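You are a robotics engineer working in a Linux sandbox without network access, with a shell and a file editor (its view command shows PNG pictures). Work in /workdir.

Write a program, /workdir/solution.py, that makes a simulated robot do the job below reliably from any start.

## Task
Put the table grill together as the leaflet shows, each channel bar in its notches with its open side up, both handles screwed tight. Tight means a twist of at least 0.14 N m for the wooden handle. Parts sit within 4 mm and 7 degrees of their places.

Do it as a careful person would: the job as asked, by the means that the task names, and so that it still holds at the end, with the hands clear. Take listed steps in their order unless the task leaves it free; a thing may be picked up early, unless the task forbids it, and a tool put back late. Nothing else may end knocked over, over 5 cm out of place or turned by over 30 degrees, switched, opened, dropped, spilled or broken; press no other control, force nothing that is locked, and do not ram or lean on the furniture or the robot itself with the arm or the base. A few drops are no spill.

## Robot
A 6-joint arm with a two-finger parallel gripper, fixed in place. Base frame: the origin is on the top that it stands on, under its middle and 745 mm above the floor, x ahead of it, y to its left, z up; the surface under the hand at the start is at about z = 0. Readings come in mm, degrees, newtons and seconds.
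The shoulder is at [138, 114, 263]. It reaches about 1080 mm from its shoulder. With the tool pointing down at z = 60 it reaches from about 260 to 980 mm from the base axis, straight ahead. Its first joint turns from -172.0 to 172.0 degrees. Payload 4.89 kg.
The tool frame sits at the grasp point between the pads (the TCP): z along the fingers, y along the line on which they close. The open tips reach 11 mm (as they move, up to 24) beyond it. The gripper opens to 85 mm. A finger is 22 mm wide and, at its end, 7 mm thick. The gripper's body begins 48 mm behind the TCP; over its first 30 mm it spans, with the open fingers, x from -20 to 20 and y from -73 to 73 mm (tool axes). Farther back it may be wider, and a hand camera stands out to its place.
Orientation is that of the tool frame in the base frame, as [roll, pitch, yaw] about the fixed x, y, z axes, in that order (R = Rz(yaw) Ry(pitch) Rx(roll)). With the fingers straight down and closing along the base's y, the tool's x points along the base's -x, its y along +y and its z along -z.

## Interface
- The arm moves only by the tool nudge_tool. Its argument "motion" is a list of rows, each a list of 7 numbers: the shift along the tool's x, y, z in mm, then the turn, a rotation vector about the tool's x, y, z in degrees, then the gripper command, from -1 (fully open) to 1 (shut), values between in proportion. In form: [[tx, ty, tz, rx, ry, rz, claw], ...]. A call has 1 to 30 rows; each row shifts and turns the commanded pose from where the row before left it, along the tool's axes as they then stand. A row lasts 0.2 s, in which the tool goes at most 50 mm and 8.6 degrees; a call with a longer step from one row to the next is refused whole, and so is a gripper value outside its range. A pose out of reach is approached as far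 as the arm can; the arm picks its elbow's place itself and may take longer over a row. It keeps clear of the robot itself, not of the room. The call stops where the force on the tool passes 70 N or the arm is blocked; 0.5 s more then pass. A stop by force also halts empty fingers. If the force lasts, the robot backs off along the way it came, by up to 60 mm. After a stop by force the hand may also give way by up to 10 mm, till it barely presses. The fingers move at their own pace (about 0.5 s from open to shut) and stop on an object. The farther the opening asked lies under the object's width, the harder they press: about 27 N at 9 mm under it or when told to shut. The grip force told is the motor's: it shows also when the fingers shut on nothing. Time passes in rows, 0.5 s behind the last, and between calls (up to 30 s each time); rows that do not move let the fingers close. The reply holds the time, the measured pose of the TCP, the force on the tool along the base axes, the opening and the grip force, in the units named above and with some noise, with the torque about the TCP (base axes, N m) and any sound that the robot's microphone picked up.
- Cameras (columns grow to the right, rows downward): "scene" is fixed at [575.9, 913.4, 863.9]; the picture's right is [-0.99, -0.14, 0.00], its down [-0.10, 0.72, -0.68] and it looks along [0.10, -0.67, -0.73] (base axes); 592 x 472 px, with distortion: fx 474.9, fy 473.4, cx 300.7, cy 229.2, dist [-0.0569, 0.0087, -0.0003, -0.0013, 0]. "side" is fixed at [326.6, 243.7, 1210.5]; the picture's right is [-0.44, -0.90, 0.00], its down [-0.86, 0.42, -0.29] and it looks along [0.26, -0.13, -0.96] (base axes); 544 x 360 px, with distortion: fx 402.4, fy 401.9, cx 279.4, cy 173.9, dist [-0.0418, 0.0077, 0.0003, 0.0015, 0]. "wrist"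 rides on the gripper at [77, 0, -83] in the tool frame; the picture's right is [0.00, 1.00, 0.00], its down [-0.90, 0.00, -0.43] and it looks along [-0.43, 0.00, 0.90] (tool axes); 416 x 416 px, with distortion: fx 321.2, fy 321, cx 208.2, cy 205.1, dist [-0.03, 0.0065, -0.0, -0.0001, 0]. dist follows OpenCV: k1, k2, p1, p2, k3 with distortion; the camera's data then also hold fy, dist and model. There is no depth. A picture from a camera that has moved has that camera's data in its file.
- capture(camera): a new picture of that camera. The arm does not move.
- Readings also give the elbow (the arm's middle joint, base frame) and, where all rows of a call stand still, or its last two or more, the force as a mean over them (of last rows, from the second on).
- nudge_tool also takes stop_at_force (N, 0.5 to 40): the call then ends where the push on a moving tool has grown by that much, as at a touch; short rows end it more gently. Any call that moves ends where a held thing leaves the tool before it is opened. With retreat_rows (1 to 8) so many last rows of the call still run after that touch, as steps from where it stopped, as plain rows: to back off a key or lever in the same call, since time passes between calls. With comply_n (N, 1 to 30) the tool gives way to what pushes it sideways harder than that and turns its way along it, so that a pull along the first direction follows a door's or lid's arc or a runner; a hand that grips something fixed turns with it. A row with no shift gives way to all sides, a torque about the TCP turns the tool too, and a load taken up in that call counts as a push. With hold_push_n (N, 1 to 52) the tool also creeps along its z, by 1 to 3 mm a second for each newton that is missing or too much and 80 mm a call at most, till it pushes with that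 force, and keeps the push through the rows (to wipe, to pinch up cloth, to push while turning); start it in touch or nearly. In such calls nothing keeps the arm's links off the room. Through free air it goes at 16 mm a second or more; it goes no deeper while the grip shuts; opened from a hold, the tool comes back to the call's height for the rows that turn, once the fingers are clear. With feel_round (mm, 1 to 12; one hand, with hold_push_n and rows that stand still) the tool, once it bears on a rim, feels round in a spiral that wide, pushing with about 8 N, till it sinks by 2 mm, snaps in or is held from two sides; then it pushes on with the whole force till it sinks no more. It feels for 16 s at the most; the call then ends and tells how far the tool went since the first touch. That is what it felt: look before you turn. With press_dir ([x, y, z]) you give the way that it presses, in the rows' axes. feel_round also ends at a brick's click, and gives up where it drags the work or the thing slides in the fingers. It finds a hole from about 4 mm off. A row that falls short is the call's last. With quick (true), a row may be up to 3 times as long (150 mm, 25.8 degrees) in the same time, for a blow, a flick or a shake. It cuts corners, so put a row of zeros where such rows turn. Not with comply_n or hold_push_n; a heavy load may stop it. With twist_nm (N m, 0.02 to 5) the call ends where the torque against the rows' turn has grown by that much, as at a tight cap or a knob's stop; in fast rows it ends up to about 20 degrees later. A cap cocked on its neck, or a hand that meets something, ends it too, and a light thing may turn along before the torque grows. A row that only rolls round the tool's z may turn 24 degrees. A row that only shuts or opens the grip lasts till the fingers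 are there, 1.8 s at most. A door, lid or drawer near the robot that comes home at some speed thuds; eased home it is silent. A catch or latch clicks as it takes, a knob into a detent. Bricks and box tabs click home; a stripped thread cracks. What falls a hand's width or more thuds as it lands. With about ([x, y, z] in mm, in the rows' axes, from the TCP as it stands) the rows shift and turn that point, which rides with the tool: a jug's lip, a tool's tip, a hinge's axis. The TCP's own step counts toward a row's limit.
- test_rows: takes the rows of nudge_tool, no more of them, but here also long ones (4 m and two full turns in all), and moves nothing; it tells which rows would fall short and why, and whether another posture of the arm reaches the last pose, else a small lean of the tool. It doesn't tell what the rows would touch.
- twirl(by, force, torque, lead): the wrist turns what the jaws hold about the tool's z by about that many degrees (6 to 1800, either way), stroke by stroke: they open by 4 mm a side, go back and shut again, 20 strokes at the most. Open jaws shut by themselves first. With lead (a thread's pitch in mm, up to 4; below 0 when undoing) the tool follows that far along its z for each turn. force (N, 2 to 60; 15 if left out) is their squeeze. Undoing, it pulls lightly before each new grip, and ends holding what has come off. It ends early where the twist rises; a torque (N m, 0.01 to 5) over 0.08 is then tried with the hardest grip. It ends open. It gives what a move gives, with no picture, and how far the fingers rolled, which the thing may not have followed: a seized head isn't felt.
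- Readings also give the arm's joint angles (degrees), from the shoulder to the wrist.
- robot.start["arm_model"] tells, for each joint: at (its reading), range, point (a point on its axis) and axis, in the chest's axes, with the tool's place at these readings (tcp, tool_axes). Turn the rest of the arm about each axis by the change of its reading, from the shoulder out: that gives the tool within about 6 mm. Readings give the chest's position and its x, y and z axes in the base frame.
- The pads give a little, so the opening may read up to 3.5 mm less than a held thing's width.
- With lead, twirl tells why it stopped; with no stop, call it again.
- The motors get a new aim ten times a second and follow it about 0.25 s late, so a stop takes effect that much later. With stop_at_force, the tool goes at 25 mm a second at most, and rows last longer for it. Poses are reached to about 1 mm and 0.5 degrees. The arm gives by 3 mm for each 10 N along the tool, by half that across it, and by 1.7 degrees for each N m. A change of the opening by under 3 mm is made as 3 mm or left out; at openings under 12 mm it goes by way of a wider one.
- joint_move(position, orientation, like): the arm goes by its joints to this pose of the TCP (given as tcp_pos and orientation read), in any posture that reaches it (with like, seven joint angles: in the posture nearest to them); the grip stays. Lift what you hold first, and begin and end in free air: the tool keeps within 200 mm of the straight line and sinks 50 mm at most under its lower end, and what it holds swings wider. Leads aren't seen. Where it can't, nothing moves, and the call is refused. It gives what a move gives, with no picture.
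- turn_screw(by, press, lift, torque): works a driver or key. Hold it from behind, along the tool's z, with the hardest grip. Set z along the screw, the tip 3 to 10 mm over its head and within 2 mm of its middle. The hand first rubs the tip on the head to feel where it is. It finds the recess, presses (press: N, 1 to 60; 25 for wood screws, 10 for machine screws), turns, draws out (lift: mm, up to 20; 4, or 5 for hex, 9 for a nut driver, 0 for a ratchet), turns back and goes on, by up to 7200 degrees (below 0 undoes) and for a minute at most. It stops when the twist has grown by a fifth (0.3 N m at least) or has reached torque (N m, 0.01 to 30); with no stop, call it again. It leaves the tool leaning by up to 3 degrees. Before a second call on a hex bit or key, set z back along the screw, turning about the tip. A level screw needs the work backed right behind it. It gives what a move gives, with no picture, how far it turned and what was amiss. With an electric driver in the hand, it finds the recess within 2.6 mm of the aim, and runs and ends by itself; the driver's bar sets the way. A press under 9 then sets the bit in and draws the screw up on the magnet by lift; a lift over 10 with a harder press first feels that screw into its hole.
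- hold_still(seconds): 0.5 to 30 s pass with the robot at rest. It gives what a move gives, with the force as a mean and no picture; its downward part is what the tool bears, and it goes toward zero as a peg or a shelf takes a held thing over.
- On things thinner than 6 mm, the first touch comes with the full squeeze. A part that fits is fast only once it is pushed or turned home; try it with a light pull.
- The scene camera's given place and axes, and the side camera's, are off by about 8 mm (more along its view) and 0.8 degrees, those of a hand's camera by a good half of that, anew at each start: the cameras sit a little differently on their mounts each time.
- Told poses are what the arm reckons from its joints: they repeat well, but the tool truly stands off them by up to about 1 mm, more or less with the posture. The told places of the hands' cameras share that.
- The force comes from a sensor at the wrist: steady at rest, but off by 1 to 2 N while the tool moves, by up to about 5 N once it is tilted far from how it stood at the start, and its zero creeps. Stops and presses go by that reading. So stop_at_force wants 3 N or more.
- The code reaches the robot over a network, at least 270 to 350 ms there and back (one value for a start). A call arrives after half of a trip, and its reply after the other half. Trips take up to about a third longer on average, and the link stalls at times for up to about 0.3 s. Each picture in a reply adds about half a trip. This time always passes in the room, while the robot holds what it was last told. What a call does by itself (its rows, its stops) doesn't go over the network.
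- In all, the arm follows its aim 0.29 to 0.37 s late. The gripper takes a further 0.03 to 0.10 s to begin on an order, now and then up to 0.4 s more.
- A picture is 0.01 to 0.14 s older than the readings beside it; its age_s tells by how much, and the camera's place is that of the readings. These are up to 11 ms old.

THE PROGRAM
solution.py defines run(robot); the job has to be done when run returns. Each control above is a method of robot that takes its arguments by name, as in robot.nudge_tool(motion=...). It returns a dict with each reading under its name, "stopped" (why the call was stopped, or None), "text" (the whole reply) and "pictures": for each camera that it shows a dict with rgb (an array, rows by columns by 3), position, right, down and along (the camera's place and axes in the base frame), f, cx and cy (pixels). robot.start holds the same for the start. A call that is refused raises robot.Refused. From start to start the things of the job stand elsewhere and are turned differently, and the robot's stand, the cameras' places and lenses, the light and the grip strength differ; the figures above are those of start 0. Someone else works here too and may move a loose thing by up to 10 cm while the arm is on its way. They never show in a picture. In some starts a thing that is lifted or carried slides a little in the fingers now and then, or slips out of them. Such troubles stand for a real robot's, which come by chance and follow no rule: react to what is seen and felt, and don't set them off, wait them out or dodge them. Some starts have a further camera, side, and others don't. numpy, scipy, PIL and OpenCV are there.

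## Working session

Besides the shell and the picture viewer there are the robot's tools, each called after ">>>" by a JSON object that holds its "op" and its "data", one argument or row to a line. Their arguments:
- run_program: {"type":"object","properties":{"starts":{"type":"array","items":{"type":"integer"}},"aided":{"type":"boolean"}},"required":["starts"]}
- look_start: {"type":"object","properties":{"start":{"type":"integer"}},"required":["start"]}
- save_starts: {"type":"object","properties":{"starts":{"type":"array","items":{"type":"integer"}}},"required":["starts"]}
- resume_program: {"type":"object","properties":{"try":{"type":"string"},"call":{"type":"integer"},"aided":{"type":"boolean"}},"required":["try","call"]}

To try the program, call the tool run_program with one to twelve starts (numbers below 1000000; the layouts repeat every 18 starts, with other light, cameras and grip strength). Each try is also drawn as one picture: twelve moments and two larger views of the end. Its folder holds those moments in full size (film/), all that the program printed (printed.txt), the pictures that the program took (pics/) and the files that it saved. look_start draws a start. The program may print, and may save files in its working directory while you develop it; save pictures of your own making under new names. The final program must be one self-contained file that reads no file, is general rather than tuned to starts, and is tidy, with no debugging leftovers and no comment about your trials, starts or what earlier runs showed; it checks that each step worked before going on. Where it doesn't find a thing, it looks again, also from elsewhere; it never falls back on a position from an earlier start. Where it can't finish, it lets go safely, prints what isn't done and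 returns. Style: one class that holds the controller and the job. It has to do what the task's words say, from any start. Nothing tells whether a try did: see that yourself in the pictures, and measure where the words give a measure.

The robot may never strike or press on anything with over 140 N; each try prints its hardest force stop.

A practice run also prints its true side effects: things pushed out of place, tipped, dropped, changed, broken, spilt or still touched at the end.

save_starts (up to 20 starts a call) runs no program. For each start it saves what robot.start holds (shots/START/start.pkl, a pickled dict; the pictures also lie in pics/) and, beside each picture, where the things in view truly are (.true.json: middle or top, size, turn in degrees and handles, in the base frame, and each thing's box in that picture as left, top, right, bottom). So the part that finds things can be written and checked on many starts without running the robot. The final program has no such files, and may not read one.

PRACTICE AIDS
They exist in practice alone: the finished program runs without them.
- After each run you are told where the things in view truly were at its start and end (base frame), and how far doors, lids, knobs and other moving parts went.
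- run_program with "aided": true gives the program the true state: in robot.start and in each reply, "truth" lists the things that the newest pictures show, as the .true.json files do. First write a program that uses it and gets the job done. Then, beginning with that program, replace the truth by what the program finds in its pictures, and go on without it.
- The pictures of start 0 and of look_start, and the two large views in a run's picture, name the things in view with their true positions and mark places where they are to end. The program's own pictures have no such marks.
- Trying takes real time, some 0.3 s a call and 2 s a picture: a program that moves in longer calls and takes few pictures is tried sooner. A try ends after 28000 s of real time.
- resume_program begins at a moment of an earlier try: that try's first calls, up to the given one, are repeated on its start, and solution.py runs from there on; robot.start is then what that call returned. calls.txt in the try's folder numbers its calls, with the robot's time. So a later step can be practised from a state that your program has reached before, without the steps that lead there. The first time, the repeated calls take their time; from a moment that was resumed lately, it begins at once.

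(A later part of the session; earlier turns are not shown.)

```bash
cd /workdir && cat src/d_room.py src/e_motion.py && cat dev/t17.py dev/j_stray.py
```

```text
    # ----------------------------------------------------------------------------------- the room

    def bare_table(self, views):
        """The cells of the room's chart in which these views show the table's top."""
        bare = self.chart(views, [view.clear for view in views], self.floor)[..., TABLE] > 0.5
        return cv2.morphologyEx(bare.astype(np.uint8), cv2.MORPH_OPEN, np.ones((3, 3)))

    def measure_table(self, bare):
        """Finds the table's outline, as a flat box, round its bare parts and the robot's foot. A wall may
        stand at any edge, though neither close to the shoulder nor where the cook stands, in front of the
        firebox; the leeway is each cell's distance from such walls."""
        wide = cv2.morphologyEx(bare, cv2.MORPH_OPEN, np.ones((6, 6)))
        _, areas, sizes, _ = cv2.connectedComponentsWithStats(cv2.dilate(wide, np.ones((15, 15))))
        if len(sizes) < 2:
            raise RuntimeError("no table in sight")
        top = (areas == 1 + sizes[1:, cv2.CC_STAT_AREA].argmax()) & (wide > 0) | (norm(self.floor, axis=-1) < 100)
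        middle, (length, width), angle = cv2.minAreaRect(self.floor[top][:, :2].astype(np.float32))
        self.table = frame(*middle, rz=angle) @ box(-length / 2, length / 2, -width / 2, width / 2, -1, 1)
        cells = apply(inv(self.table), self.floor)
        insets = [(1 - side * cells[..., axis]) * size / 2 for (axis, size), side in product(enumerate((length, width)), (-1, 1))]
        shoulder = self.cells(self.shoulder)
        cook = self.cells((self.firebox.pose @ frame(y=-800) if self.firebox else self.tool())[:3, 3])
        self.leeway = np.min([inset + max(0, 275 - inset[shoulder], 80 - inset[cook]) for inset in insets], axis=0)

    def room_around(self, things):
        """How far each cell of the chart lies from these things' outlines."""
        spaces = [(abs(apply(inv(thing.pose), self.floor))[..., :2] - EXTENTS[thing.kind][:2]).max(-1)
                  for thing in things]
        return np.min(spaces, axis=0)

    def chart_heights(self, bare):
        """Gives a height to all that covers the table and is no part of the kit: the broader, the taller.
        What is very broad, like the leaflet, is taken to lean back from its front edge. What was free before
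        stays free, as the growing grill hides more and more of the table."""
        on_table = abs(apply(inv(self.table), self.floor)).max(-1) < 1
        covered = (on_table & (bare == 0) & (self.room_around(self.things) > 25)).astype(np.uint8)
        covered = cv2.morphologyEx(covered, cv2.MORPH_OPEN, np.ones((3, 3)))
        covered = cv2.morphologyEx(covered, cv2.MORPH_CLOSE, np.ones((5, 5)))
        depths = CELL * cv2.distanceTransform(covered, cv2.DIST_L2, 5)
        count, areas = cv2.connectedComponents(covered)
        x, y, _ = np.moveaxis(apply(inv(self.firebox.pose), self.floor), -1, 0)
        heights, foot = np.zeros(bare.shape, np.float32), norm(self.floor, axis=-1) < 340
        for area in (areas == index for index in range(1, count)):
            heights[area] = min(TALLEST, 4 * depths[area].max())
            if np.ptp(x[area]) > 300 and y[area].mean() > 0 and foot[area].mean() < 0.5:
                fronts = np.where(abs(x[area][:, None] - x[area]) < 20, y[area], np.inf).min(1)
                heights[area] = np.minimum(TALLEST, 2 * (y[area] - fronts))
        heights[foot] = np.minimum(heights[foot], 135)
        self.heights = np.minimum(self.heights, cv2.dilate(heights, np.ones((3, 3))))

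    def cells(self, points):
        """The indices of the chart's cells under these points."""
        index = np.clip(np.rint((points[..., :2] - self.floor[0, 0, :2]) / CELL).astype(int), 0, len(self.floor) - 1)
        return index[..., 1], index[..., 0]

    def body(self, joints, gap, load=None):
        """For each posture, points on the arm, the hand and its load."""
        hand = hand_points(round(gap)) if load is None else np.vstack([hand_points(round(gap)), load])
        links = links_for(joints, self.shoulder)
        return np.concatenate([apply(link, own) for link, own in zip(links, [*LIMBS, hand])], axis=-2)

    def clearance(self, joints, gap, things, load=None, leeway=15):
        """For each posture, how far the arm, the hand and the points of its load stay from the room
        and from these things; none, if they come nearer to a wall than the leeway."""
        points = self.body(joints, gap, load)
        cells = self.cells(points)
        space = np.where(self.leeway[cells] > leeway, points[..., 2] - self.heights[cells], -np.inf)
        low = points[..., 2] < 200
        points, nearest = points[low], space[low]
        for thing in things:
            local = apply(inv(thing.pose), points)
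            near = (abs(local) < EXTENTS[thing.kind] + 30).all(-1)
            nearest[near] = np.minimum(nearest[near], distance_to(SHAPES[thing.kind], local[near]))
        space[low] = nearest
        return space.min(-1)

    # ------------------------------------------------------------------------------------- moving

    def rows(self, path):
        return [[*steps(start, end).tolist(), self.claw] for start, end in pairwise([self.tool(), *path])]

    def follow(self, path, **options):
        """Moves through these poses, one for each row, and checks that the load is still there."""
        self.reading = self.robot.nudge_tool(motion=self.rows(path), **options)
        if self.held and self.gap() < max(self.held.width - 5, self.held.width / 2):
            self.held = None
            raise RuntimeError("it slipped out of the fingers")

    def set_gap(self, gap):
        self.claw = float(1 - 2 * gap / 85)
        self.follow([self.tool()])

    def glide(self, poses, speed=42.0):
        """Goes through a series of poses, starting and ending gently."""
        strides = np.array([steps(start, end) for start, end in pairwise(poses)])
        rows = np.r_[0, np.maximum(norm(strides[:, :3], axis=1) / speed, norm(strides[:, 3:], axis=1) / 7).cumsum()]
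        for begin, end in pairwise(np.linspace(0, rows[-1], 2 + int(rows[-1] / 26))):
            ticks = np.arange(int(end - begin) + 4) + 0.5
            pace = np.minimum(1, np.minimum(ticks / 2.5, ticks[::-1] / 3.5))
            places = np.interp(begin + (end - begin) * pace.cumsum() / pace.sum(), rows, range(len(rows))) * (1 - 1e-9)
            path = [stepped(poses[int(place)], place % 1 * strides[int(place)]) for place in places]
            self.follow(path)
            if self.reading["stopped"] or distance(self.tool(), path[-1]) > 10:
                raise RuntimeError(f"the arm did not arrive: {self.reading['stopped'] or 'out of reach'}")

    def feel_towards(self, goal, pace, force):
        """Moves straight towards a pose by so many mm for each row, and tells whether it touched."""
        start = self.tool()
        count = 1 + int(distance(start, goal) / pace)
        path = [stepped(start, share * steps(start, goal)) for share in np.arange(1, count + 1) / count]
        for first in range(0, count, 30):
            self.follow(path[first:first + 30], stop_at_force=force)
            if self.reading["stopped"]:
                return True
        return False

    def can_follow(self, joints):
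        """Asks the robot whether it could go through these postures without meeting itself."""
        joints = joints[np.linspace(0, len(joints) - 1, min(len(joints), 30)).round().astype(int)]
        return "fall short" not in self.robot.test_rows(motion=self.rows(links_for(joints, self.shoulder)[-1]))["text"]

    def can_reach(self, pose, height=0):
        """Asks the robot whether it could come down to a pose from that height above it."""
        here, above, there = joints_for(np.array([self.tool(), raised(pose, height), pose]), self.shoulder)
        return self.can_follow(np.vstack([np.linspace(here, above, 13)[1:], there]))

    def ascent(self, pose, level, scatter):
        """The postures that raise a pose to a level, drawn in or out as far as the reach requires, and
        aside at random by about the scatter."""
        outward = (pose[:2, 3] - self.shoulder[:2]) / norm(pose[:2, 3] - self.shoulder[:2])
        rise, reaches = max(0, level - pose[2, 3]), np.arange(-240, 241, 15)
        shifts = np.outer(reaches, outward) + self.random.normal(0, scatter, 2)
        shares = np.linspace(0, 1, 1 + int(np.ceil((rise + 2 * scatter) / 15)))
        joints = joints_for(frame(*np.multiply.outer(shifts.T, shares ** 2), rise * shares) @ pose, self.shoulder)
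        return joints[np.argmin(strain(joints[:, -1]) + abs(reaches) / 20)]

    def travel(self, goal):
        """Goes to a pose in free air: up, across at the lowest level that is clear, and down."""
        start, held = self.tool(), self.held
        load = held and np.vstack(apply(frame(ry=np.array([-SWING, 0, SWING])) @ inv(held.grasp), EDGES[held.thing.kind][0][::5]))
        things = self.others(held and held.thing)
        ends = joints_for(np.array([start, goal]), self.shoulder)
        if not np.isfinite(ends).all():
            raise RuntimeError("the place is out of reach")
        leeway = min(30, self.leeway[self.cells(self.body(ends, self.gap(), load))].min() - 12)
        clearance = partial(self.clearance, gap=self.gap(), things=things, load=load, leeway=leeway)
        margins = np.minimum(clearance(ends), 12) - 3
        for scatter, level in product((0, 30, 60, 60, 90, 120), range(int(min(start[2, 3], goal[2, 3])), 640, 35)):
            up, down = self.ascent(start, level, scatter), self.ascent(goal, level, scatter)[::-1]
            if not np.isfinite(np.vstack([up, down])).all():
                continue
            across = np.linspace(up[-1], down[0], 2 + int(abs(down[0] - up[-1]) @ JOINT_SWEEP / 35))
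            bow = self.random.normal(0, scatter / 8) * np.sin(np.linspace(0, np.pi, len(across)))
            across[:, 1:3] += np.outer(bow, (1, -1)) * ramp(len(across), 3, 10)
            legs = [leg for leg in ((up, margins[0]), (across, 25), (down, margins[1])) if np.ptp(leg[0], axis=0).max() > 0.1]
            if (all(clearance(joints).min() >= margin for joints, margin in legs)
                    and self.can_follow(np.vstack([up, across, down]))):
                for joints, _ in legs:
                    self.glide(links_for(joints, self.shoulder)[-1])
                return
        raise RuntimeError("no free way for the arm")

    # ----------------------------------------------------------------------------------- planning

    def doubt(self, count):
        """Random costs that grow with each setback, so that a new attempt goes another way."""
        return self.random.uniform(0, 0.8 * min(self.setbacks, 4), count)

    def look_at(self, point, reach, unlike=(), side=(0, 0, 1)):
        """Takes a picture of a point from that far away, as nearly from the given side as the arm can,
        and from elsewhere than these views."""
        lean, bearing, roll = combinations((0, 12, 24, 36, 48), range(0, 360, 30), range(0, 360, 30))
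        eyes = frame(*point, ry=lean, rz=bearing) @ frame(z=reach, rx=180, rz=roll - bearing) @ frame(rx=-6)
        poses = eyes @ inv(self.camera)
        joints = joints_for(poses, self.shoulder)
        aside = np.degrees(np.arccos(np.minimum(1, (eyes[:, :3, 3] - point) @ side / reach)))
        costs = np.where(bearing > 30 * lean, np.inf, aside / 12) + 3 * strain(joints) + self.doubt(len(poses))
        costs += np.nan_to_num(abs(joints - joints_for(self.tool(), self.shoulder)).max(-1) / 50)
        for view in unlike:
            costs += 5 * ramp(distance(eyes, view.told), 0.55 * reach, 0)
            costs += 2 * ramp(np.vecdot(eyes[:, :3, 0], view.told[:3, 0]), 0, 1)
        if self.gap() < 80:
            self.set_gap(85)
        for index in np.argsort(costs)[:np.isfinite(costs).sum()]:
            if self.clearance(joints[index], 85, self.things, leeway=45) > 35 and self.can_reach(poses[index]):
                self.travel(poses[index])
                return self.look()
        raise RuntimeError("no place to look from")

    def effort(self, poses):
        """The cost of the postures in which the tool comes down to these poses."""
        strains = [strain(joints_for(raised(poses, height), self.shoulder)) for height in (0, 50)]
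        return np.where(poses[..., 2, 2] < -0.2, 2 * np.maximum(*strains) + 7 * (1 + poses[..., 2, 2]), np.inf)

    def tightness(self, pose, gap, things):
        """The cost of coming down to a pose with little room for the hand; infinite with none."""
        space = self.clearance(joints_for(raised(pose, np.r_[0:20:4, 20:51:5]), self.shoulder), gap, things).min()
        return 3 * ramp(space, 4, 0) ** 2 if space > 0.3 else np.inf

    def plan(self, thing, targets, extras=0.0, limit=np.inf):
        """The best way to grip a thing and the best of the target poses to take it to, each of which
        may have an extra cost; None if there is none under the limit."""
        ways = GRIPS[thing.kind]
        costs = ways.cost + thing.upset * ways.low + self.effort(thing.pose @ ways.approach) + self.doubt(len(ways))
        for pose in self.mishaps:
            costs += 5 * ramp(norm((thing.pose @ ways.approach - pose) * [60, 60, 60, 1], axis=(1, 2)), 40, 10)
        ways, costs = ways[costs < limit], costs[costs < limit]
        totals = costs[:, None] + self.effort(targets @ ways.hold[:, None]) + extras
        best = None
        for i in np.argsort(totals.min(1, initial=np.inf)):
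            if totals[i].min() >= limit:
                break
            pick = thing.pose @ ways[i].approach
            totals[i] += self.tightness(pick, ways[i].opening, self.things)
            for j in np.argsort(totals[i])[:40]:
                if totals[i, j] >= limit:
                    break
                place = targets[j] @ ways[i].hold
                total = totals[i, j] + self.tightness(place, ways[i].release, self.others(thing))
                if total < limit and self.can_reach(pick, 50) and self.can_reach(place, 50):
                    best, limit = (ways[i], targets[j]), total - 0.2
        return best

    def free_spots(self, thing, kind):
        """Poses on the bare table, in easy reach, for a thing that is then of this kind; and their costs."""
        on_table = abs(apply(inv(self.table), self.floor)).max(-1) < 0.97
        room = np.minimum(CELL * cv2.distanceTransform((on_table & (self.heights == 0)).astype(np.uint8), cv2.DIST_L2, 5),
                          self.room_around(self.others(thing)))
        cells = self.floor[::4, ::4]
        cells = cells[(room[::4, ::4] > 40) & (abs(norm(cells[..., :2] - self.shoulder[:2], axis=-1) - 570) < 190)]
        spots = frame(cells[:, :1], cells[:, 1:2], rz=np.arange(0, 360, 30)).reshape(-1, 4, 4)
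        outline = combinations(np.linspace(-1, 1, 9), (-1, 1), (0,)).T * EXTENTS[kind]
        space = room[self.cells(apply(spots, outline))].min(-1)
        costs = distance(spots, thing.pose) / 400 + 4 * ramp(space, 110, 30)
        costs += self.effort(spots[:, None] @ frame(z=40, rx=180, rz=np.array([0, 180]))).min(1)
        best = [index for index in np.argsort(costs) if space[index] > 30][:240]
        return spots[best], costs[best]
from rerun import *
import re
def cal(run):
    L=open(f'/workdir/runs/{run}/log.txt').read().split('\n'); return sorted({int(re.search(r'p(\d+)\]',l)[1]) for l in L if 'fit firebox 5' in l})
def one(a):
    run,k=a; g=load(run); nxt=[v for v in g.st['views'] if v['index']==k+1]; g.mounts=dict((nxt[0] if nxt else g.st)['mounts']); V=[pic(g,j,True) for j in range(k-4,k+1)]
    if nxt: g.relocate(g.firebox,[t for t in nxt[0]['things'] if t['kind']=='firebox'][0]['pose'])
    g.things=[t for t in g.things if t is g.firebox or t.base is g.firebox]
    t0=time.time(); s,P=g.locate_stray(V); p,q=g.fit('bar',P,V,[10,1.5,2,0,1.5,1],g.things); F=inv(g.firebox.pose)
    T=[t for v in V for t in v.e['truth'] or [] if t['name']=='channel bar' and t['centre'][2]>12]
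    T=[t for t in T if all(norm(apply(u.pose,np.array([[0,0,8.]]))[0]-t['centre'])>6 for u in g.things if u.kind=='bar')]
    mid=apply(p,np.array([[0,0,8.]]))[0]
    return f"{run} p{k} n{len(g.things)} score {s:.2f} q {q:.2f} at {steps(g.firebox.pose,p)[:3].round()} "+(f"ERR {(p[:3,:3].T@(mid-T[0]['centre'])).round(1)} tilt {T[0]['tilt']}" if T else 'none')+f" {time.time()-t0:.0f}s"
if __name__=='__main__':
    from multiprocessing import Pool
    A=[(r,k) for r in('027_start68',) for k in cal(r)[1:5]]+[(r,k) for r in('027_start62','027_start65','027_start69','021_start8','021_start14') for k in cal(r)[-2:]]
    with Pool(2) as p:
        for r in p.imap(one,A): print(r,flush=True)

def job(g):
    R=np.random.default_rng(int(abs(g.tool()[0,3]*1000+g.tool()[1,3]*10))); out=[]
    g.persist('ready',g.gather)
    for name,kind,seat in STEPS[2:]:
        if kind=='bar':
            try:
                if g.lost: g.free_hand(); g.take_stock(); g.lost=False
                t=min([t for t in g.things if t.kind=='bar' and t.seat is None],key=lambda t:norm(t.pose[:3,3]-g.shoulder)); g.find(t)
                near=R.random()<.5; w=[6,8,5] if near else [50,25,25]
                T=frame(np.clip(seat[0,3]+R.normal(0,w[0]),-120,120),R.normal(0,w[1])-5,R.uniform(170,215))@frame(rz=90+R.normal(0,w[2]),ry=R.normal(0,10))
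                p=g.plan(t,variants('bar',g.firebox.pose@T))
                if p and g.pick(t,p[0]):
                    g.travel(p[1]@g.held.grasp); g.held=None; g.set_gap(40); g.lost=True; g.robot.say('DROPPED',steps(np.eye(4),T))
                    g.robot.hold_still(seconds=2); g.free_hand(); g.take_stock(); g.lost=False
                    S=[t for t in g.things if t.kind=='bar' and t.base is g.firebox and t.seat is None]
                    g.robot.say('STRAY',[(steps(g.firebox.pose,t.pose).round(),t.upset) for t in S]); out.append('S'*len(S)+'u'*sum(t.upset for t in S)+str(sum(t.kind=='bar' for t in g.things)))
            except Exception as e: out.append(str(e)[:20]); g.lost=True; g.robot.say(_tb.format_exc())
        if not g.persist(name[-5:],partial(g.advance,kind,seat)): break
    g.persist('review',g.review); print(out); verdict(g)
ATTEMPTS=9
```

```bash
cd /workdir && cat dev/log.py; cat dev/pp.py; ls runs | tail -20; ls runs/028_start58 | head
```

```text
# ======================= development logger (not part of the final program) =======================
import pickle as _pk, time as _time, traceback as _tb
np.set_printoptions(suppress=True, linewidth=220, precision=1)
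_KIND={'table grill firebox':'firebox','ember pan':'pan','grease gutter':'gutter','notched rail':'rail','wind shield':'shield','channel bar':'bar','wooden handle':'handle'}
class _Robot:
    def __init__(s,r): s.r=r; s.start=r.start; s.Refused=r.Refused; s.n=0; s.pics=0; s.truth=r.start.get('truth'); s.t=r.start.get('t',0); s.f=open('log.txt','w'); s.views=[]
    def say(s,*a): print(f'[{s.n} {s.t:.0f}s p{s.pics-1}]',*a,file=s.f,flush=True)
    def __getattr__(s,name):
        def call(**kw):
            r=getattr(s.r,name)(**kw); s.n+=1; s.t=r.get('t',s.t)
            if name=='capture': s.pics+=1; s.truth=r.get('truth')
            extra={k:v for k,v in r.items() if k not in('stopped','text','t','tcp_pos','orientation','contact_force','moment','finger_gap','finger_force','joint angles','elbow','mean force','chest position','chest axes','pictures','taken','truth') and not k.startswith(('joints allow','hardest press','stops so far','stopped in row'))}
            hp=[v for k,v in r.items() if k.startswith('hardest press')]
            if hp and hp!=s.__dict__.get('hp'): s.hp=hp; s.say('!!!! ARM PRESS',hp,r.get('joint angles'),r['tcp_pos'],r['orientation'])
            if name=='test_rows':
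                if 'fall short' in r['text']: s.say('  test_rows',r['text'][:160])
            elif name!='capture' and (r['stopped'] or extra or 'out of reach' in r['text'] or (len(kw)>1 and 'stop_at_force' not in kw) or 'heard' in r['text'] or 'sound' in r['text']):
                s.say('  ',name,[f'{k}={v}' for k,v in kw.items() if k in('stop_at_force','feel_round','comply_n')],(r['stopped'] or '').replace('the force on the tool changed by as much as was asked','PUSH').replace('stopped in ','').split('; the commanded')[0][:150],r['tcp_pos'],'F',r['contact_force'],r['moment'],'gap',r['finger_gap'],extra or '','SHORT' if 'out of reach' in r['text'] else '',[l for l in r['text'].split('\n') if 'heard' in l or 'sound' in l] or '')
            return r
        return call
class Logged(GrillAssembly):
    def err(s,kind,pose):
        tr=s.robot.truth
        if not tr: return ''
        tr=tr['things'] if isinstance(tr,dict) else tr
        c=[t for t in tr if _KIND.get(t['name'])==('handle' if kind=='upright' else kind)]
        if not c: return 'no truth'
        mid=apply(pose,np.array([[0,0,EXTENTS[kind][2]/2]]))[0]
        t=min(c,key=lambda t:norm(mid-t['centre'])); yaw=t['yaw']+(90 if kind=='bar' else 180 if kind=='handle' else 0); m=360 if kind in('handle','firebox') else 180
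        return f"ERR {pose[:3,:3].T@(mid-t['centre'])} {(heading(pose)-yaw+m/2)%m-m/2:.1f} tilt {t['tilt']}"
    def look(s,camera='wrist'):
        v=super().look(camera); v.index=s.robot.pics-1
        s.robot.views.append(dict(index=v.index,camera=camera,reading={k:s.reading[k] for k in('tcp_pos','orientation','finger_gap')},truth=s.robot.truth,mounts=dict(s.mounts),tints=dict(s.tints),
            things=[dict(kind=t.kind,pose=t.pose,seat=t.seat,base=t.base and t.base.kind,held=bool(s.held and s.held.thing is t)) for t in s.things],grasp=s.held and s.held.grasp))
        return v
    def fit(s,kind,pose,views,spread,*a,**k):
        p,q=super().fit(kind,pose,views,spread,*a,**k); s.robot.say('   fit',kind,len(views),f'q={q:.2f} moved',steps(pose,p),s.err(kind,p) if len(views)<6 else ''); return p,q
    def locate(s,kind,views,*a,**k):
        f=super().locate(kind,views,*a,**k); s.robot.say('   locate',kind,[round(x[0],2) for x in f[:11]],s.err(kind,f[0][1]) if f and len(views)==1 else ''); return f
    def plan(s,thing,targets,*a,**k):
        t0=_time.process_time(); p=super().plan(thing,targets,*a,**k)
        if p:
            w=p[0]; z=w.hold[:3,2]
            s.robot.say('  plan',thing.kind,len(targets),f'cost {w.cost:.1f} x {w.hold[0,3]:.0f} z {w.hold[2,3]:.0f} tilt {np.degrees(np.arcsin(w.hold[2,0])):.0f} mis',steps(w.hold,w.approach)[3:],'open',w.opening,'q',joints_for(thing.pose@w.approach,s.shoulder).round(),joints_for(p[1]@w.hold,s.shoulder).round(),f'{_time.process_time()-t0:.1f}s')
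        else: s.robot.say('  plan',thing.kind,len(targets),'NONE',f'{_time.process_time()-t0:.1f}s')
        return p
    def set_gap(s,gap):
        super().set_gap(gap)
        if gap==0: s.robot.say('   shut',s.gap(),s.reading['finger_force'],s.reading['contact_force'])
    def lower(s,goal,*a):
        h=super().lower(goal,*a); s.robot.say('   lowered',s.held.thing.kind,steps(goal@inv(s.held.grasp),s.tool()@inv(s.held.grasp))); return h
    def hover(s,seat):
        g=super().hover(seat); s.robot.say('   held',s.held.thing.kind,s.err(s.held.thing.kind,s.held.thing.pose),'fb',s.err('firebox',s.firebox.pose)); return g
    def dump(s):
        _pk.dump(dict(views=s.robot.views,heights=s.heights,leeway=s.leeway,table=s.table,mounts=s.mounts,tints=s.tints,things=[dict(kind=t.kind,pose=t.pose,seat=t.seat,base=t.base and t.base.kind) for t in s.things]),open('state.pkl','wb'))
def _wrap(name):
    base=getattr(Logged,name)
    def f(s,*a,**k):
        if name not in('is_there','is_seated','insert','screw_on'): s.robot.say(name.upper(),*[x.kind+str(x.pose[:3,3]) if hasattr(x,'kind') else x for x in a if isinstance(x,str) or hasattr(x,'kind')])
        try: r=base(s,*a,**k)
        except Exception as e: s.robot.say('!!',name,repr(e)); raise
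        if isinstance(r,(bool,np.bool_)) and not r: s.robot.say(' ->',name,r)
        return r
    setattr(Logged,name,f)
def _tt(s,*a,_b=Logged.touch_top):
    h=_b(s,*a); s.robot.say('   touched top',round(h,1),s.err(a[0].kind,a[0].pose)); return h
Logged.touch_top=_tt
def _iu(s,t,v,_b=Logged.is_upset):
    r=_b(s,t,v)
    if r: s.robot.say(' -> UPSET',s.err(t.kind,t.pose))
    return r
Logged.is_upset=_iu
for _n in 'survey calibrate find pick put_down insert screw_on is_seated is_there advance take_stock free_hand review'.split():
    if hasattr(Logged,_n): _wrap(_n)
def verdict(g):
    if not g.robot.truth: return
    tr={}
    for t in [t for v in g.robot.views[-2:] for t in (v['truth']['things'] if isinstance(v['truth'],dict) else v['truth'])]: tr[t['name'],tuple(np.round(np.array(t['centre'])/3))]=t
    g.look('scene'); T=g.robot.truth; T=T['things'] if isinstance(T,dict) else T
    T=T+[t for t in tr.values() if not any(u['name']==t['name'] and norm(np.subtract(u['centre'],t['centre']))<5 for u in T)]
    fb=[t for t in T if t['name']=='table grill firebox'][0]; F=frame(*fb['centre'][:2],0,rz=fb['yaw']); bad=[]; worst=0
    for name,kind,seat in STEPS:
        c=[t for t in T if _KIND.get(t['name'])==('handle' if kind=='upright' else kind)]
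        want=apply(seat,np.array([[0,0,EXTENTS[kind][2]/2]]))[0]
        if not c: bad.append(name+' unseen'); continue
        e,t=min([(apply(inv(F),np.array([t['centre']],float))[0]-want,t) for t in c],key=lambda x:norm(x[0]))
        if norm(e)>3.5 or (kind!='upright' and t['tilt']>6): bad.append(f"{name} {e.round()} t{t['tilt']}")
        else: worst=max(worst,norm(e))
    print('VERDICT','OK' if not bad else bad[:4],len(bad),f'worst {worst:.1f}'); g.robot.say('VERDICT',bad,worst)
def job(g): g.run(); verdict(g)
def run(robot):
    g=Logged(_Robot(robot))
    try: job(g)
    except Exception: g.robot.say(_tb.format_exc()); print(_tb.format_exc()[-700:])
    g.robot.say('END cpu',round(_time.process_time())); g.dump()
def _ls(s,v,_b=Logged.locate_stray):
    r=_b(s,v); s.robot.say('  stray',round(r[0],2),steps(s.firebox.pose,r[1]).round()); return r
Logged.locate_stray=_ls
def _sg(s,v,_b=Logged.search_grill):
    _b(s,v); T=[t for e in s.robot.views[-5:] for t in e['truth'] or [] if t['name']=='channel bar' and t['centre'][2]>12]
    T={tuple(t['centre']):t for t in T if all(norm(apply(u.pose,np.array([[0,0,8.]]))[0]-t['centre'])>6 for u in s.things if u.kind=='bar' and u.seat is not None)}
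    for t in T.values(): s.robot.say('  TRUE stray',apply(inv(s.firebox.pose),np.array([t['centre']],float))[0].round(),'tilt',t['tilt'],[(steps(u.pose@frame(z=8),frame(*t['centre']))[:3].round(1),u.upset) for u in s.things if u.kind=='bar' and u.base is s.firebox and u.seat is None])
Logged.search_grill=_sg
import cv2,glob,numpy as np,pickle,sys
def P(run,k):
    fs=sorted(glob.glob(f'/workdir/runs/{run}/pics/*.png'),key=lambda f:int(f.split('/')[-1].split('_')[0]))
    n=len(pickle.load(open(f'/workdir/runs/{run}/state.pkl','rb'))['views']); return cv2.resize(cv2.imread(fs[k+len(fs)-n]),(416,416))
ims=[P(a.split(':')[0],int(k)) for a in sys.argv[1:] for k in a.split(':')[1].split(',')]
ims+=[0*ims[0]]*(-len(ims)%4 if len(ims)>4 else 0)
cv2.imwrite('/workdir/v/m.png',np.vstack([np.hstack(ims[i:i+4]) for i in range(0,len(ims),4)]))
026_start2
026_start3
026_start5
026_start8
027_start58
027_start59
027_start60
027_start61
027_start62
027_start63
027_start64
027_start65
027_start66
027_start67
027_start68
027_start69
028_start58
028_start60
028_start63
028_start67
calls.txt
film
film.png
log.txt
pics
printed.txt
solution.py
state.pkl
```

```bash
cd /workdir && cat dev/rerun.py; for s in 58 60 63 67; do echo == $s; grep -E "stray|DROPPED" runs/028_start$s/log.txt | cut -c1-170 | head -40; done
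```

```text
from off import *
def load(run):
    run=glob.glob(f'/workdir/runs/{run}')[0]; st=pickle.load(open(run+'/state.pkl','rb')); i=int(run.split('start')[-1])
    g=GrillAssembly(Fake(i%18)); g.mounts=dict(st['mounts']); g.tints=dict(st['tints']); g.table=st['table']; g.heights=st['heights']; g.leeway=st.get('leeway',np.where(st['heights']>1000,-100,500)); g.st=st; g.dir=run; g.i=i
    g.pics=sorted(glob.glob(run+'/pics/*.png'),key=lambda f:int(f.split('/')[-1].split('_')[0])); setthings(g,st['things']); return g
def setthings(g,ths):
    g.things=[SimpleNamespace(kind=t['kind'],pose=t['pose'],seat=t['seat'],base=t['base'],held=t.get('held'),upset=False) for t in ths]
    for t in g.things: t.base=next((o for o in g.things if o.kind==t.base),None)
    g.firebox=next((t for t in g.things if t.kind=='firebox'),None)
def pic(g,k,state=False):
    e=[v for v in g.st['views'] if v['index']==k][0]; f=g.pics[k+len(g.pics)-len(g.st['views'])]
    d=json.load(open(f[:-4]+'.json')); d['rgb']=cv2.imread(f)[...,::-1].copy(); g.robot.pic=d; g.reading=dict(g.reading,**e['reading'])
    if state: setthings(g,e['things'])
    v=g.look(e['camera']); v.e=e; return v
def ortho(g,views,step=3):
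    R=abs(g.table[:2,:2]).sum(1).max()+40; P=g.grid(g.table[:3,3],R,step); tot=w=0
    for v in views:
        px=g.project(v,P); r=g.eye(v)[:3,3]-P; k=(g.sample(v.clear,px,cv2.INTER_NEAREST)*(r[...,2]/norm(r,axis=-1))**10)[...,None]
        tot=tot+k*g.sample(v.lens['rgb'],px); w=w+k
    return (255*(tot/(w+1e-12)/255)**0.7)[...,::-1].astype(np.uint8).copy(),P
def roompic(g,views,step=3):
    im,P=ortho(g,views,step); H=g.heights[g.cells(P)]
    col=cv2.applyColorMap(np.clip(H*255/280,0,255).astype(np.uint8),cv2.COLORMAP_JET); m=(H>0)&(H<1000); im[m]=im[m]*0.55+col[m]*0.45; im[H>1000]=im[H>1000]*0.5+np.array([60,0,60])
    for t in g.things:
        c=apply(t.pose,np.array([[-1,-1,0],[1,-1,0],[1,1,0],[-1,1,0]])*EXTENTS[t.kind]); cv2.polylines(im,[np.rint((c[:,:2]-P[0,0,:2])/step).astype(np.int32)],True,(0,255,0))
    return im[::-1]
def sweep_views(g):
    n=next(v['index'] for v in g.st['views'] if v['things']); return [pic(g,k) for k in range(1,n)]
== 58
[408 733s p67] DROPPED [-113.9    0.1  207.8    0.6   -0.5   93.2]
[474 805s p83]   stray 0.22 [   0. -112.   18.   -0.   -0.   -0.]
[474 805s p83]   TRUE stray [-105.  -18.  107.] tilt 42 []
[599 1017s p105]   stray 0.15 [ -37. -113.   18.    0.   -0.    2.]
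[599 1017s p105]   TRUE stray [-105.  -19.  107.] tilt 42 []
[736 1240s p129]   stray 0.16 [ 20. -30. 104.  -0.  -0.  -0.]
[736 1240s p129]   TRUE stray [-105.  -19.  107.] tilt 39 []
[866 1468s p151]   stray 0.12 [-89.  -9. 106.   2.  -3.  69.]
[866 1468s p151]   TRUE stray [-106.  -20.  107.] tilt 34 []
[990 1678s p173]   stray 0.15 [ -20. -114.   18.    0.   -0.    0.]
[990 1678s p173]   TRUE stray [-107.  -20.  106.] tilt 21 []
[1112 1882s p195]   stray 0.14 [-106.   -8.   99.    5.   -7.   72.]
[1112 1882s p195]   TRUE stray [-107.  -21.  107.] tilt 17 []
[1239 2098s p217]   stray 0.16 [ -2. -90.  86.   0.  -0. 179.]
[1239 2098s p217]   TRUE stray [-107.  -21.  106.] tilt 17 []
[1326 2220s p235]   stray 0.19 [ -20. -114.   18.    0.   -0.   -0.]
[1326 2220s p235]   TRUE stray [-107.  -21.  106.] tilt 17 []
[1451 2418s p257]   stray 0.13 [ -40. -114.   18.   -0.   -0.    0.]
[1451 2418s p257]   TRUE stray [-107.  -22.  106.] tilt 17 []
== 60
[245 402s p43] DROPPED [-120.   -45.6  200.4   -3.9    1.8  128.9]
[311 476s p59]   stray 0.13 [-118.  -68.   97.   15.   -9.  119.]
[311 476s p59]   TRUE stray [-117.  -69.  103.] tilt 16 []
[437 692s p81]   stray 0.15 [-118.  -74.   94.   16.  -10.  113.]
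[437 692s p81]   TRUE stray [-119.  -72.  102.] tilt 16 []
[516 800s p99]   stray 0.22 [  20. -114.   18.    0.   -0.    0.]
[516 800s p99]   TRUE stray [-119.  -72.  102.] tilt 16 []
[645 1034s p115] DROPPED [-82.4   2.  173.4   6.7  -4.8 108.2]
[713 1113s p131]   stray 0.33 [-76.   6. 107.   2.  -2. 100.]
[713 1113s p131]   stray 0.12 [-21. -27. 116.  12.  -0. 178.]
[713 1113s p131]   TRUE stray [-128. -161.   56.] tilt 54 [(array([-155.3,   80.1,  -50.9]), False)]
[713 1113s p131]   TRUE stray [-77.   3. 114.] tilt 3 [(array([-0.8,  0.1, -1.4]), False)]
[759 1212s p137] DROPPED [-36.3  -9.1 171.  -11.5   6.1 124. ]
[825 1287s p153]   stray 0.18 [-35. -15. 107.   7.  -4. 114.]
[825 1287s p153]   TRUE stray [-129. -160.   56.] tilt 54 []
[825 1287s p153]   TRUE stray [-27. -13. 109.] tilt 43 []
[950 1509s p175]   stray 0.17 [-31. -14. 106.   3.  -2. 114.]
[950 1509s p175]   TRUE stray [-130. -160.   56.] tilt 54 []
[950 1509s p175]   TRUE stray [-28. -13. 109.] tilt 43 []
[1074 1722s p197]   stray 0.21 [-39.   4. 108.   6.  -4. 114.]
[1074 1722s p197]   TRUE stray [-130. -161.   55.] tilt 54 []
[1074 1722s p197]   TRUE stray [-28. -12. 109.] tilt 45 []
[1196 1921s p219]   stray 0.25 [-35. -15. 107.   7.  -4. 114.]
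[1196 1921s p219]   TRUE stray [-129. -161.   55.] tilt 54 []
[1196 1921s p219]   TRUE stray [-27. -12. 109.] tilt 44 []
[1321 2140s p241]   stray 0.17 [-35. -15. 107.   7.  -4. 114.]
[1321 2140s p241]   TRUE stray [-129. -162.   55.] tilt 54 []
[1321 2140s p241]   TRUE stray [-28. -12. 110.] tilt 42 []
[1443 2342s p263]   stray 0.16 [-45.   2. 109.   6.  -4. 114.]
[1443 2342s p263]   TRUE stray [-129. -161.   55.] tilt 54 []
[1443 2342s p263]   TRUE stray [-29. -11. 110.] tilt 42 []
[1567 2547s p285]   stray 0.16 [-35. -15. 107.   7.  -4. 114.]
[1567 2547s p285]   TRUE stray [-129. -161.   55.] tilt 54 []
[1567 2547s p285]   TRUE stray [-29. -11. 110.] tilt 39 []
[1690 2754s p307]   stray 0.18 [-30.   7. 109.   6.  -4. 117.]
[1690 2754s p307]   TRUE stray [-129. -161.   55.] tilt 54 []
[1690 2754s p307]   TRUE stray [-28. -10. 110.] tilt 32 []
[1815 2969s p329]   stray 0.21 [-32.   6. 109.   6.  -4. 117.]
[1815 2969s p329]   TRUE stray [-129. -161.   55.] tilt 54 []
[1815 2969s p329]   TRUE stray [-28. -10. 110.] tilt 31 []
== 63
[246 395s p43] DROPPED [-120.     5.3  200.3  -12.2   10.2   99.6]
[312 468s p59]   stray 0.28 [-104.   -1.  101.    6.   -7.   79.]
[312 468s p59]   TRUE stray [-108.  -13.  106.] tilt 9 []
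[436 673s p81]   stray 0.32 [-104.   -1.  101.    6.   -7.   79.]
[436 673s p81]   TRUE stray [-108.  -14.  106.] tilt 9 [(array([-0.3,  1.9, -0.7]), False)]
[484 778s p87] DROPPED [-83.   -7.2 210.6   5.1  -7.7  67.4]
[551 858s p103]   stray 0.33 [-80. -20.  96.   3.  -3.  90.]
[551 858s p103]   TRUE stray [-81. -11. 103.] tilt 3 [(array([ 0.9,  1.7, -2.1]), False)]
[599 954s p109] DROPPED [-25.8 -49.3 203.9   2.4  -9.3  28.8]
[667 1035s p125]   stray 0.33 [-16. -60.  92.   6.  -6.  90.]
[667 1035s p125]   TRUE stray [-17. -50. 100.] tilt 7 [(array([ 0.8,  1.5, -0.4]), False)]
[715 1138s p131] DROPPED [ -5.8  -5.9 186.3  -0.7   0.7  89.9]
[781 1212s p147]   stray 0.13 [-24. -23. 105.   3.  -3.  96.]
[781 1212s p147]   TRUE stray [-19. -13. 108.] tilt 41 []
[907 1420s p169]   stray 0.12 [-16.  -3. 105.   4.  -3.  99.]
[907 1420s p169]   TRUE stray [-21. -15. 108.] tilt 47 []
[1033 1626s p191]   stray 0.14 [-33.  -6. 110.  10.  -8. 100.]
[1033 1626s p191]   TRUE stray [-22. -15. 108.] tilt 47 []
[1158 1839s p213]   stray 0.16 [-42.   0. 113.   2.  -2.  90.]
[1158 1839s p213]   TRUE stray [-22. -16. 108.] tilt 47 []
[1281 2040s p235]   stray 0.1 [-15. -23.  98.   7.  -6.  99.]
[1281 2040s p235]   TRUE stray [-22. -17. 108.] tilt 46 []
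[1406 2253s p257]   stray 0.21 [-15. -23.  98.   7.  -6.  99.]
[1406 2253s p257]   TRUE stray [-21. -16. 108.] tilt 46 []
[1530 2462s p279]   stray 0.14 [-20.  -3. 101.   7.  -6.  99.]
[1530 2462s p279]   TRUE stray [-21. -17. 108.] tilt 46 []
[1655 2678s p301]   stray 0.15 [-18.  -3. 101.   7.  -6.  99.]
[1655 2678s p301]   TRUE stray [-21. -17. 108.] tilt 46 []
[1781 2892s p323]   stray 0.09 [-18.  -3. 101.   7.  -6.  99.]
[1781 2892s p323]   TRUE stray [-21. -17. 108.] tilt 46 []
[1904 3092s p345]   stray 0.08 [-39. -22. 112.   3.  -3.  93.]
[1904 3092s p345]   TRUE stray [-21. -17. 108.] tilt 47 []
== 67
[247 408s p43] DROPPED [-93.5 -52.3 209.6 -15.2  15.9  86.4]
[313 487s p59]   stray 0.29 [-116.  -65.   90.    6.   -7.   82.]
[313 487s p59]   TRUE stray [-116.  -63.   99.] tilt 89 []
[438 704s p81]   stray 0.31 [-116.  -65.   90.    6.   -7.   82.]
[438 704s p81]   TRUE stray [-116.  -63.   99.] tilt 89 [(array([-0.1, -0. , -0.2]), True)]
[638 1115s p98] DROPPED [-71.5   5.5 170.4  15.4 -15.6  88.3]
[704 1196s p114]   stray 0.44 [-80.   2.  97.   3.  -3.  88.]
[704 1196s p114]   TRUE stray [-80.   4. 105.] tilt 90 [(array([-0. ,  0.8, -0.5]), True)]
[904 1630s p131] DROPPED [-19.5  28.3 170.6  -3.    3.9  74.3]
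[971 1714s p147]   stray 0.38 [-21.   5. 107.   2.  -2.  76.]
[971 1714s p147]   TRUE stray [-23.  -1. 114.] tilt 3 [(array([0.2, 0.8, 0.1]), False)]
[1019 1818s p153] DROPPED [-28.5 -11.7 179.2  11.4  -7.  116.8]
[1085 1894s p169]   stray 0.18 [-12.   0. 101.   6.  -6.  90.]
[1085 1894s p169]   TRUE stray [-16. -12. 105.] tilt 24 []
[1210 2122s p191]   stray 0.35 [-16. -20.  96.   3.  -3.  90.]
[1210 2122s p191]   TRUE stray [-17. -12. 103.] tilt 3 [(array([-0.4,  1.4, -0.5]), False)]
[1259 2214s p197] DROPPED [ -3.6  -0.8 179.5  -6.1   5.2  98.9]
[1325 2288s p213]   stray 0.1 [ 10.   1. 101.   6.  -6.  93.]
[1325 2288s p213]   TRUE stray [ 16. -15. 105.] tilt 32 []
[1447 2494s p235]   stray 0.37 [ 16. -20.  96.   3.  -3.  90.]
[1447 2494s p235]   TRUE stray [ 15. -15. 103.] tilt 3 [(array([-0.5,  0.8, -0.3]), False)]
[1494 2594s p241] DROPPED [ 17.9  34.9 181.    0.8  -0.5 113.7]
[1560 2670s p257]   stray 0.3 [  2.  26. 128.  20. -11. 123.]
[1560 2670s p257]   TRUE stray [  5.  25. 134.] tilt 27 [(array([ 0.1, -1.8, -1.2]), False)]
[1615 2787s p263] DROPPED [120.   17.2 178.3  -6.    6.8  82.9]
[1681 2863s p279]   stray 0.06 [154. 122. 113.  -3.  26.  15.]
[1681 2863s p279]   TRUE stray [238.  48.  23.] tilt 45 []
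[1778 3014s p300]   stray 0.09 [223.  18.  56.  -3.  26.  15.]
[1778 3014s p300]   TRUE stray [238.  47.  23.] tilt 45 []
[1842 3101s p316]   stray 0.06 [219.  40.  61.  -0.  27.   1.]
[1842 3101s p316]   TRUE stray [238.  48.  23.] tilt 45 []
[1907 3195s p332]   stray 0.08 [191.  -0.  71.  -5.  26.  19.]
[1907 3195s p332]   TRUE stray [238.  47.  23.] tilt 45 []
[1971 3281s p348]   stray 0.06 [220.  38.  61.  -0.  27.   0.]
[1971 3281s p348]   TRUE stray [238.  48.  23.] tilt 45 []
[2037 3372s p364]   stray 0.04 [-220.  -14.   61.    0.  -27.    1.]
[2037 3372s p364]   TRUE stray [237.  49.  23.] tilt 45 []
[2101 3456s p380]   stray 0.08 [  40. -114.   18.   -0.   -0.    0.]
[2101 3456s p380]   TRUE stray [238.  48.  23.] tilt 45 []
[2167 3547s p396]   stray 0.08 [220.  36.  61.   0.  27.   0.]
```

```bash
cd /workdir && cat dev/slips.py; python3 dev/slips.py 2>&1 | tail -50 | cut -c1-200
```

```text
import sys,re,glob,pickle,numpy as np
K={'pan':'ember pan','gutter':'grease gutter','rail':'notched rail','shield':'wind shield','bar':'channel bar','handle':'wooden handle','upright':'wooden handle'}
for d in sorted(x for a in sys.argv[1:] for x in glob.glob(f'/workdir/runs/{a}*')):
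    if not glob.glob(d+"/state.pkl"): continue
    L=open(d+'/log.txt').read().split('\n'); st=pickle.load(open(d+'/state.pkl','rb')); V={v['index']:v for v in st['views']}; n=0
    for i,l in enumerate(L):
        if 'PICK' in l: pk=l; n+=1
        if 'nudge_tool' in l and ('slid' in l.lower() or 'left' in l or 'slip' in l or 'heard' in l) and 'feel_round' not in l and 'shut' not in l:
            kind=re.search(r'PICK (\w+)',pk)[1]; pos=np.array([float(x) for x in re.findall(r'-?\d+\.\d*',pk.split('PICK')[1])][:2]); p=int(re.search(r' p(\d+)\]',l)[1])
            bef=[t for k in V if k<=p and k>p-25 for t in V[k]['truth'] or [] if t['name']==K[kind]]
            new=[t for k in V if p<k<p+14 for t in V[k]['truth'] or [] if t['name']==K[kind] and not any(np.linalg.norm(np.subtract(t['centre'],b['centre']))<1.5 and t['tilt']==b['tilt'] for b in bef)]
            tcp=re.search(r'\[(-?\d+\.\d+), (-?\d+\.\d+), (-?\d+\.\d+)\] F',l)
            print(d.split('/')[-1],f'pick#{n}',kind,pos,'tcp',tcp.groups(),'dt',int(l.split()[1][:-1])-int(pk.split()[1][:-1]),'->',[(t['centre'],t['tilt']) for t in new[:1]])
```

```bash
cd /workdir && python3 dev/slips.py 00 01 020 021 022 023 024 025 027 2>&1 | cut -c1-170 | tail -70
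```

```text
017_start1 pick#6 bar [ 392.8 -528.2] tcp ('392.9', '-528.4', '49.1') dt 12 -> []
018_start10 pick#4 upright [461.   40.9] tcp ('460.7', '40.4', '85.9') dt 18 -> []
018_start12 pick#15 bar [ 867.5 -250.5] tcp ('867.8', '-251.1', '78.2') dt 17 -> [([867.0, -249.0, 8.0], 0)]
018_start12 pick#17 bar [ 867.  -243.6] tcp ('853.9', '-241.5', '201.5') dt 18 -> [([861.0, -242.0, 8.0], 0)]
018_start12 pick#18 bar [ 843.3 -342.9] tcp ('843.9', '-342.6', '203.0') dt 18 -> [([848.0, -384.0, 8.0], 180)]
018_start8 pick#6 pan [ 249.  -208.5] tcp ('251.2', '-210.7', '79.1') dt 17 -> []
018_start8 pick#22 bar [908.1 243.5] tcp ('908.4', '244.8', '214.1') dt 20 -> [([912.0, 244.0, 8.0], 0)]
018_start8 pick#24 bar [913.  238.2] tcp ('897.1', '225.7', '214.9') dt 26 -> [([919.0, 237.0, 8.0], 0)]
019_start1 pick#6 pan [ -88.4 -335.3] tcp ('-71.5', '-339.7', '94.3') dt 14 -> [([-93.0, -334.0, 21.0], 0)]
019_start1 pick#20 bar [ 763.5 -507.5] tcp ('763.8', '-507.2', '162.5') dt 23 -> [([769.0, -519.0, 10.0], 45)]
019_start14 pick#3 upright [461.1   1. ] tcp ('461.1', '0.5', '188.1') dt 26 -> [([502.0, -31.0, 14.0], 91)]
019_start14 pick#15 bar [ 498.6 -402.7] tcp ('499.1', '-402.7', '231.3') dt 21 -> [([496.0, -388.0, 9.0], 90)]
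019_start17 pick#1 bar [ 830.2 -662. ] tcp ('883.4', '-648.2', '33.4') dt 20 -> [([840.0, -629.0, 8.0], 0)]
019_start17 pick#2 bar [ 838.4 -628.7] tcp ('808.0', '39.5', '110.5') dt 38 -> [([779.0, 40.0, 8.0], 0)]
019_start7 pick#16 bar [275.8 -74.4] tcp ('289.7', '-103.7', '58.3') dt 15 -> []
019_start7 pick#20 bar [  86.2 -286.5] tcp ('88.3', '-314.5', '61.8') dt 13 -> [([87.0, -289.0, 8.0], 0)]
020_start13 pick#2 rail [ 206.1 -414.1] tcp ('206.2', '-413.7', '215.6') dt 22 -> []
020_start18 pick#3 shield [ 354.4 -133.1] tcp ('358.3', '-134.9', '241.6') dt 22 -> []
020_start2 pick#2 rail [ 166.  -412.5] tcp ('166.9', '-411.3', '158.8') dt 22 -> []
020_start2 pick#3 shield [  82.2 -410.1] tcp ('81.8', '-414.4', '274.7') dt 25 -> [([82.0, -431.0, 49.0], 0)]
020_start5 pick#2 rail [ 395.2 -789.1] tcp ('395.3', '-785.3', '142.8') dt 27 -> []
020_start5 pick#3 shield [ 395.9 -831.1] tcp ('394.6', '-823.3', '274.8') dt 22 -> [([394.0, -874.0, 25.0], 92)]
020_start6 pick#3 shield [ 174.3 -392. ] tcp ('174.6', '-391.8', '247.5') dt 25 -> []
021_start1 pick#3 handle [ 324.5 -473.1] tcp ('779.6', '-40.1', '80.2') dt 29 -> [([783.0, -41.0, 14.0], 91)]
021_start12 pick#9 rail [ 261.9 -326.9] tcp ('261.7', '-327.7', '77.9') dt 16 -> []
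021_start12 pick#14 bar [720.  -36.7] tcp ('719.6', '-36.6', '55.3') dt 13 -> []
021_start14 pick#2 handle [363.1  31. ] tcp ('449.5', '5.6', '135.3') dt 21 -> [([377.0, 41.0, 14.0], 91)]
021_start14 pick#7 upright [780.1 119.5] tcp ('780.1', '118.6', '193.6') dt 21 -> []
021_start14 pick#10 gutter [558.5  36.7] tcp ('558.5', '37.4', '71.1') dt 17 -> []
021_start14 pick#19 bar [ 697.9 -574. ] tcp ('714.6', '-551.5', '223.4') dt 24 -> [([718.0, -572.0, 9.0], 90)]
021_start17 pick#1 bar [ 830.  -661.5] tcp ('819.3', '39.6', '69.4') dt 42 -> [([780.0, 38.0, 8.0], 0)]
021_start17 pick#15 bar [ 898.7 -196.2] tcp ('898.7', '-196.4', '249.6') dt 26 -> []
021_start8 pick#4 upright [579.5 519.6] tcp ('579.5', '519.2', '190.0') dt 27 -> [([643.0, 501.0, 14.0], 91)]
021_start8 pick#6 upright [579.5 521.1] tcp ('712.8', '287.4', '141.6') dt 21 -> [([679.0, 371.0, 27.0], 0)]
021_start8 pick#19 bar [948.3  50.9] tcp ('948.0', '50.8', '62.9') dt 14 -> [([966.0, 31.0, 9.0], 90)]
021_start8 pick#20 bar [793.3 528.7] tcp ('788.8', '527.0', '231.8') dt 20 -> [([792.0, 542.0, 9.0], 90)]
021_start8 pick#28 bar [787.5 540.5] tcp ('783.2', '539.5', '68.0') dt 18 -> [([790.0, 546.0, 9.0], 90)]
021_start8 pick#29 bar [784.3 546.1] tcp ('641.4', '463.9', '47.1') dt 31 -> [([624.0, 485.0, 8.0], 0)]
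024_start3 pick#31 bar [776.   -3.4] tcp ('788.3', '-30.2', '128.9') dt 31 -> [([782.0, -17.0, 9.0], 90)]
024_start5 pick#7 bar [460.1  34.9] tcp ('481.8', '73.8', '176.8') dt 313 -> [([419.0, -164.0, 8.0], 0)]
025_start2 pick#12 bar [ 778.6 -119. ] tcp ('786.4', '-123.9', '33.6') dt 73 -> [([763.0, -109.0, 8.0], 0)]
025_start3 pick#22 bar [780.2   2.5] tcp ('780.8', '-6.3', '33.4') dt 71 -> [([780.0, 15.0, 10.0], 45)]
027_start61 pick#6 upright [579.4   1. ] tcp ('528.4', '-113.0', '116.8') dt 21 -> [([497.0, -34.0, 14.0], 91)]
027_start61 pick#21 bar [ 303.  -342.5] tcp ('302.7', '-342.9', '174.5') dt 33 -> [([307.0, -341.0, 110.0], 28)]
027_start61 pick#27 bar [  84.2 -287.7] tcp ('85.4', '-290.1', '75.7') dt 120 -> [([81.0, -296.0, 8.0], 0)]
027_start62 pick#1 handle [441.  378.4] tcp ('430.4', '388.3', '92.0') dt 21 -> [([511.0, 344.0, 14.0], 91)]
027_start62 pick#4 upright [422.5 362.4] tcp ('509.1', '80.4', '194.6') dt 24 -> [([439.0, 192.0, 14.0], 91)]
027_start62 pick#7 handle [594.  450.4] tcp ('578.3', '504.4', '103.1') dt 29 -> [([661.0, 558.0, 14.0], 91)]
027_start62 pick#22 bar [794.5 529.2] tcp ('795.3', '340.5', '282.4') dt 23 -> [([807.0, 391.0, 8.0], 0)]
027_start62 pick#23 bar [806.9 390.8] tcp ('807.2', '390.6', '53.5') dt 16 -> []
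027_start65 pick#11 bar [753.8  88.5] tcp ('753.7', '88.6', '242.9') dt 18 -> []
027_start68 pick#18 bar [ 930.6 -180.1] tcp ('473.2', '-228.2', '204.6') dt 27 -> [([472.0, -230.0, 105.0], 90)]
027_start68 pick#25 bar [ 802.6 -562.3] tcp ('712.8', '-488.5', '308.0') dt 31 -> [([728.0, -521.0, 8.0], 0)]
027_start68 pick#30 bar [ 729.8 -526.4] tcp ('735.2', '-519.2', '59.1') dt 22 -> []
027_start68 pick#37 bar [ 734.5 -530.5] tcp ('593.0', '-385.0', '287.5') dt 27 -> [([623.0, -400.0, 8.0], 0)]
027_start69 pick#5 handle [632.4 -52.1] tcp ('674.5', '-59.1', '92.8') dt 23 -> [([698.0, -4.0, 14.0], 91)]
027_start69 pick#15 bar [ 677.6 -560.6] tcp ('698.3', '-547.0', '138.9') dt 17 -> [([682.0, -557.0, 8.0], 0)]
027_start69 pick#19 bar [ 891.6 -379.1] tcp ('888.4', '-378.8', '253.8') dt 27 -> [([892.0, -377.0, 8.0], 0)]
```

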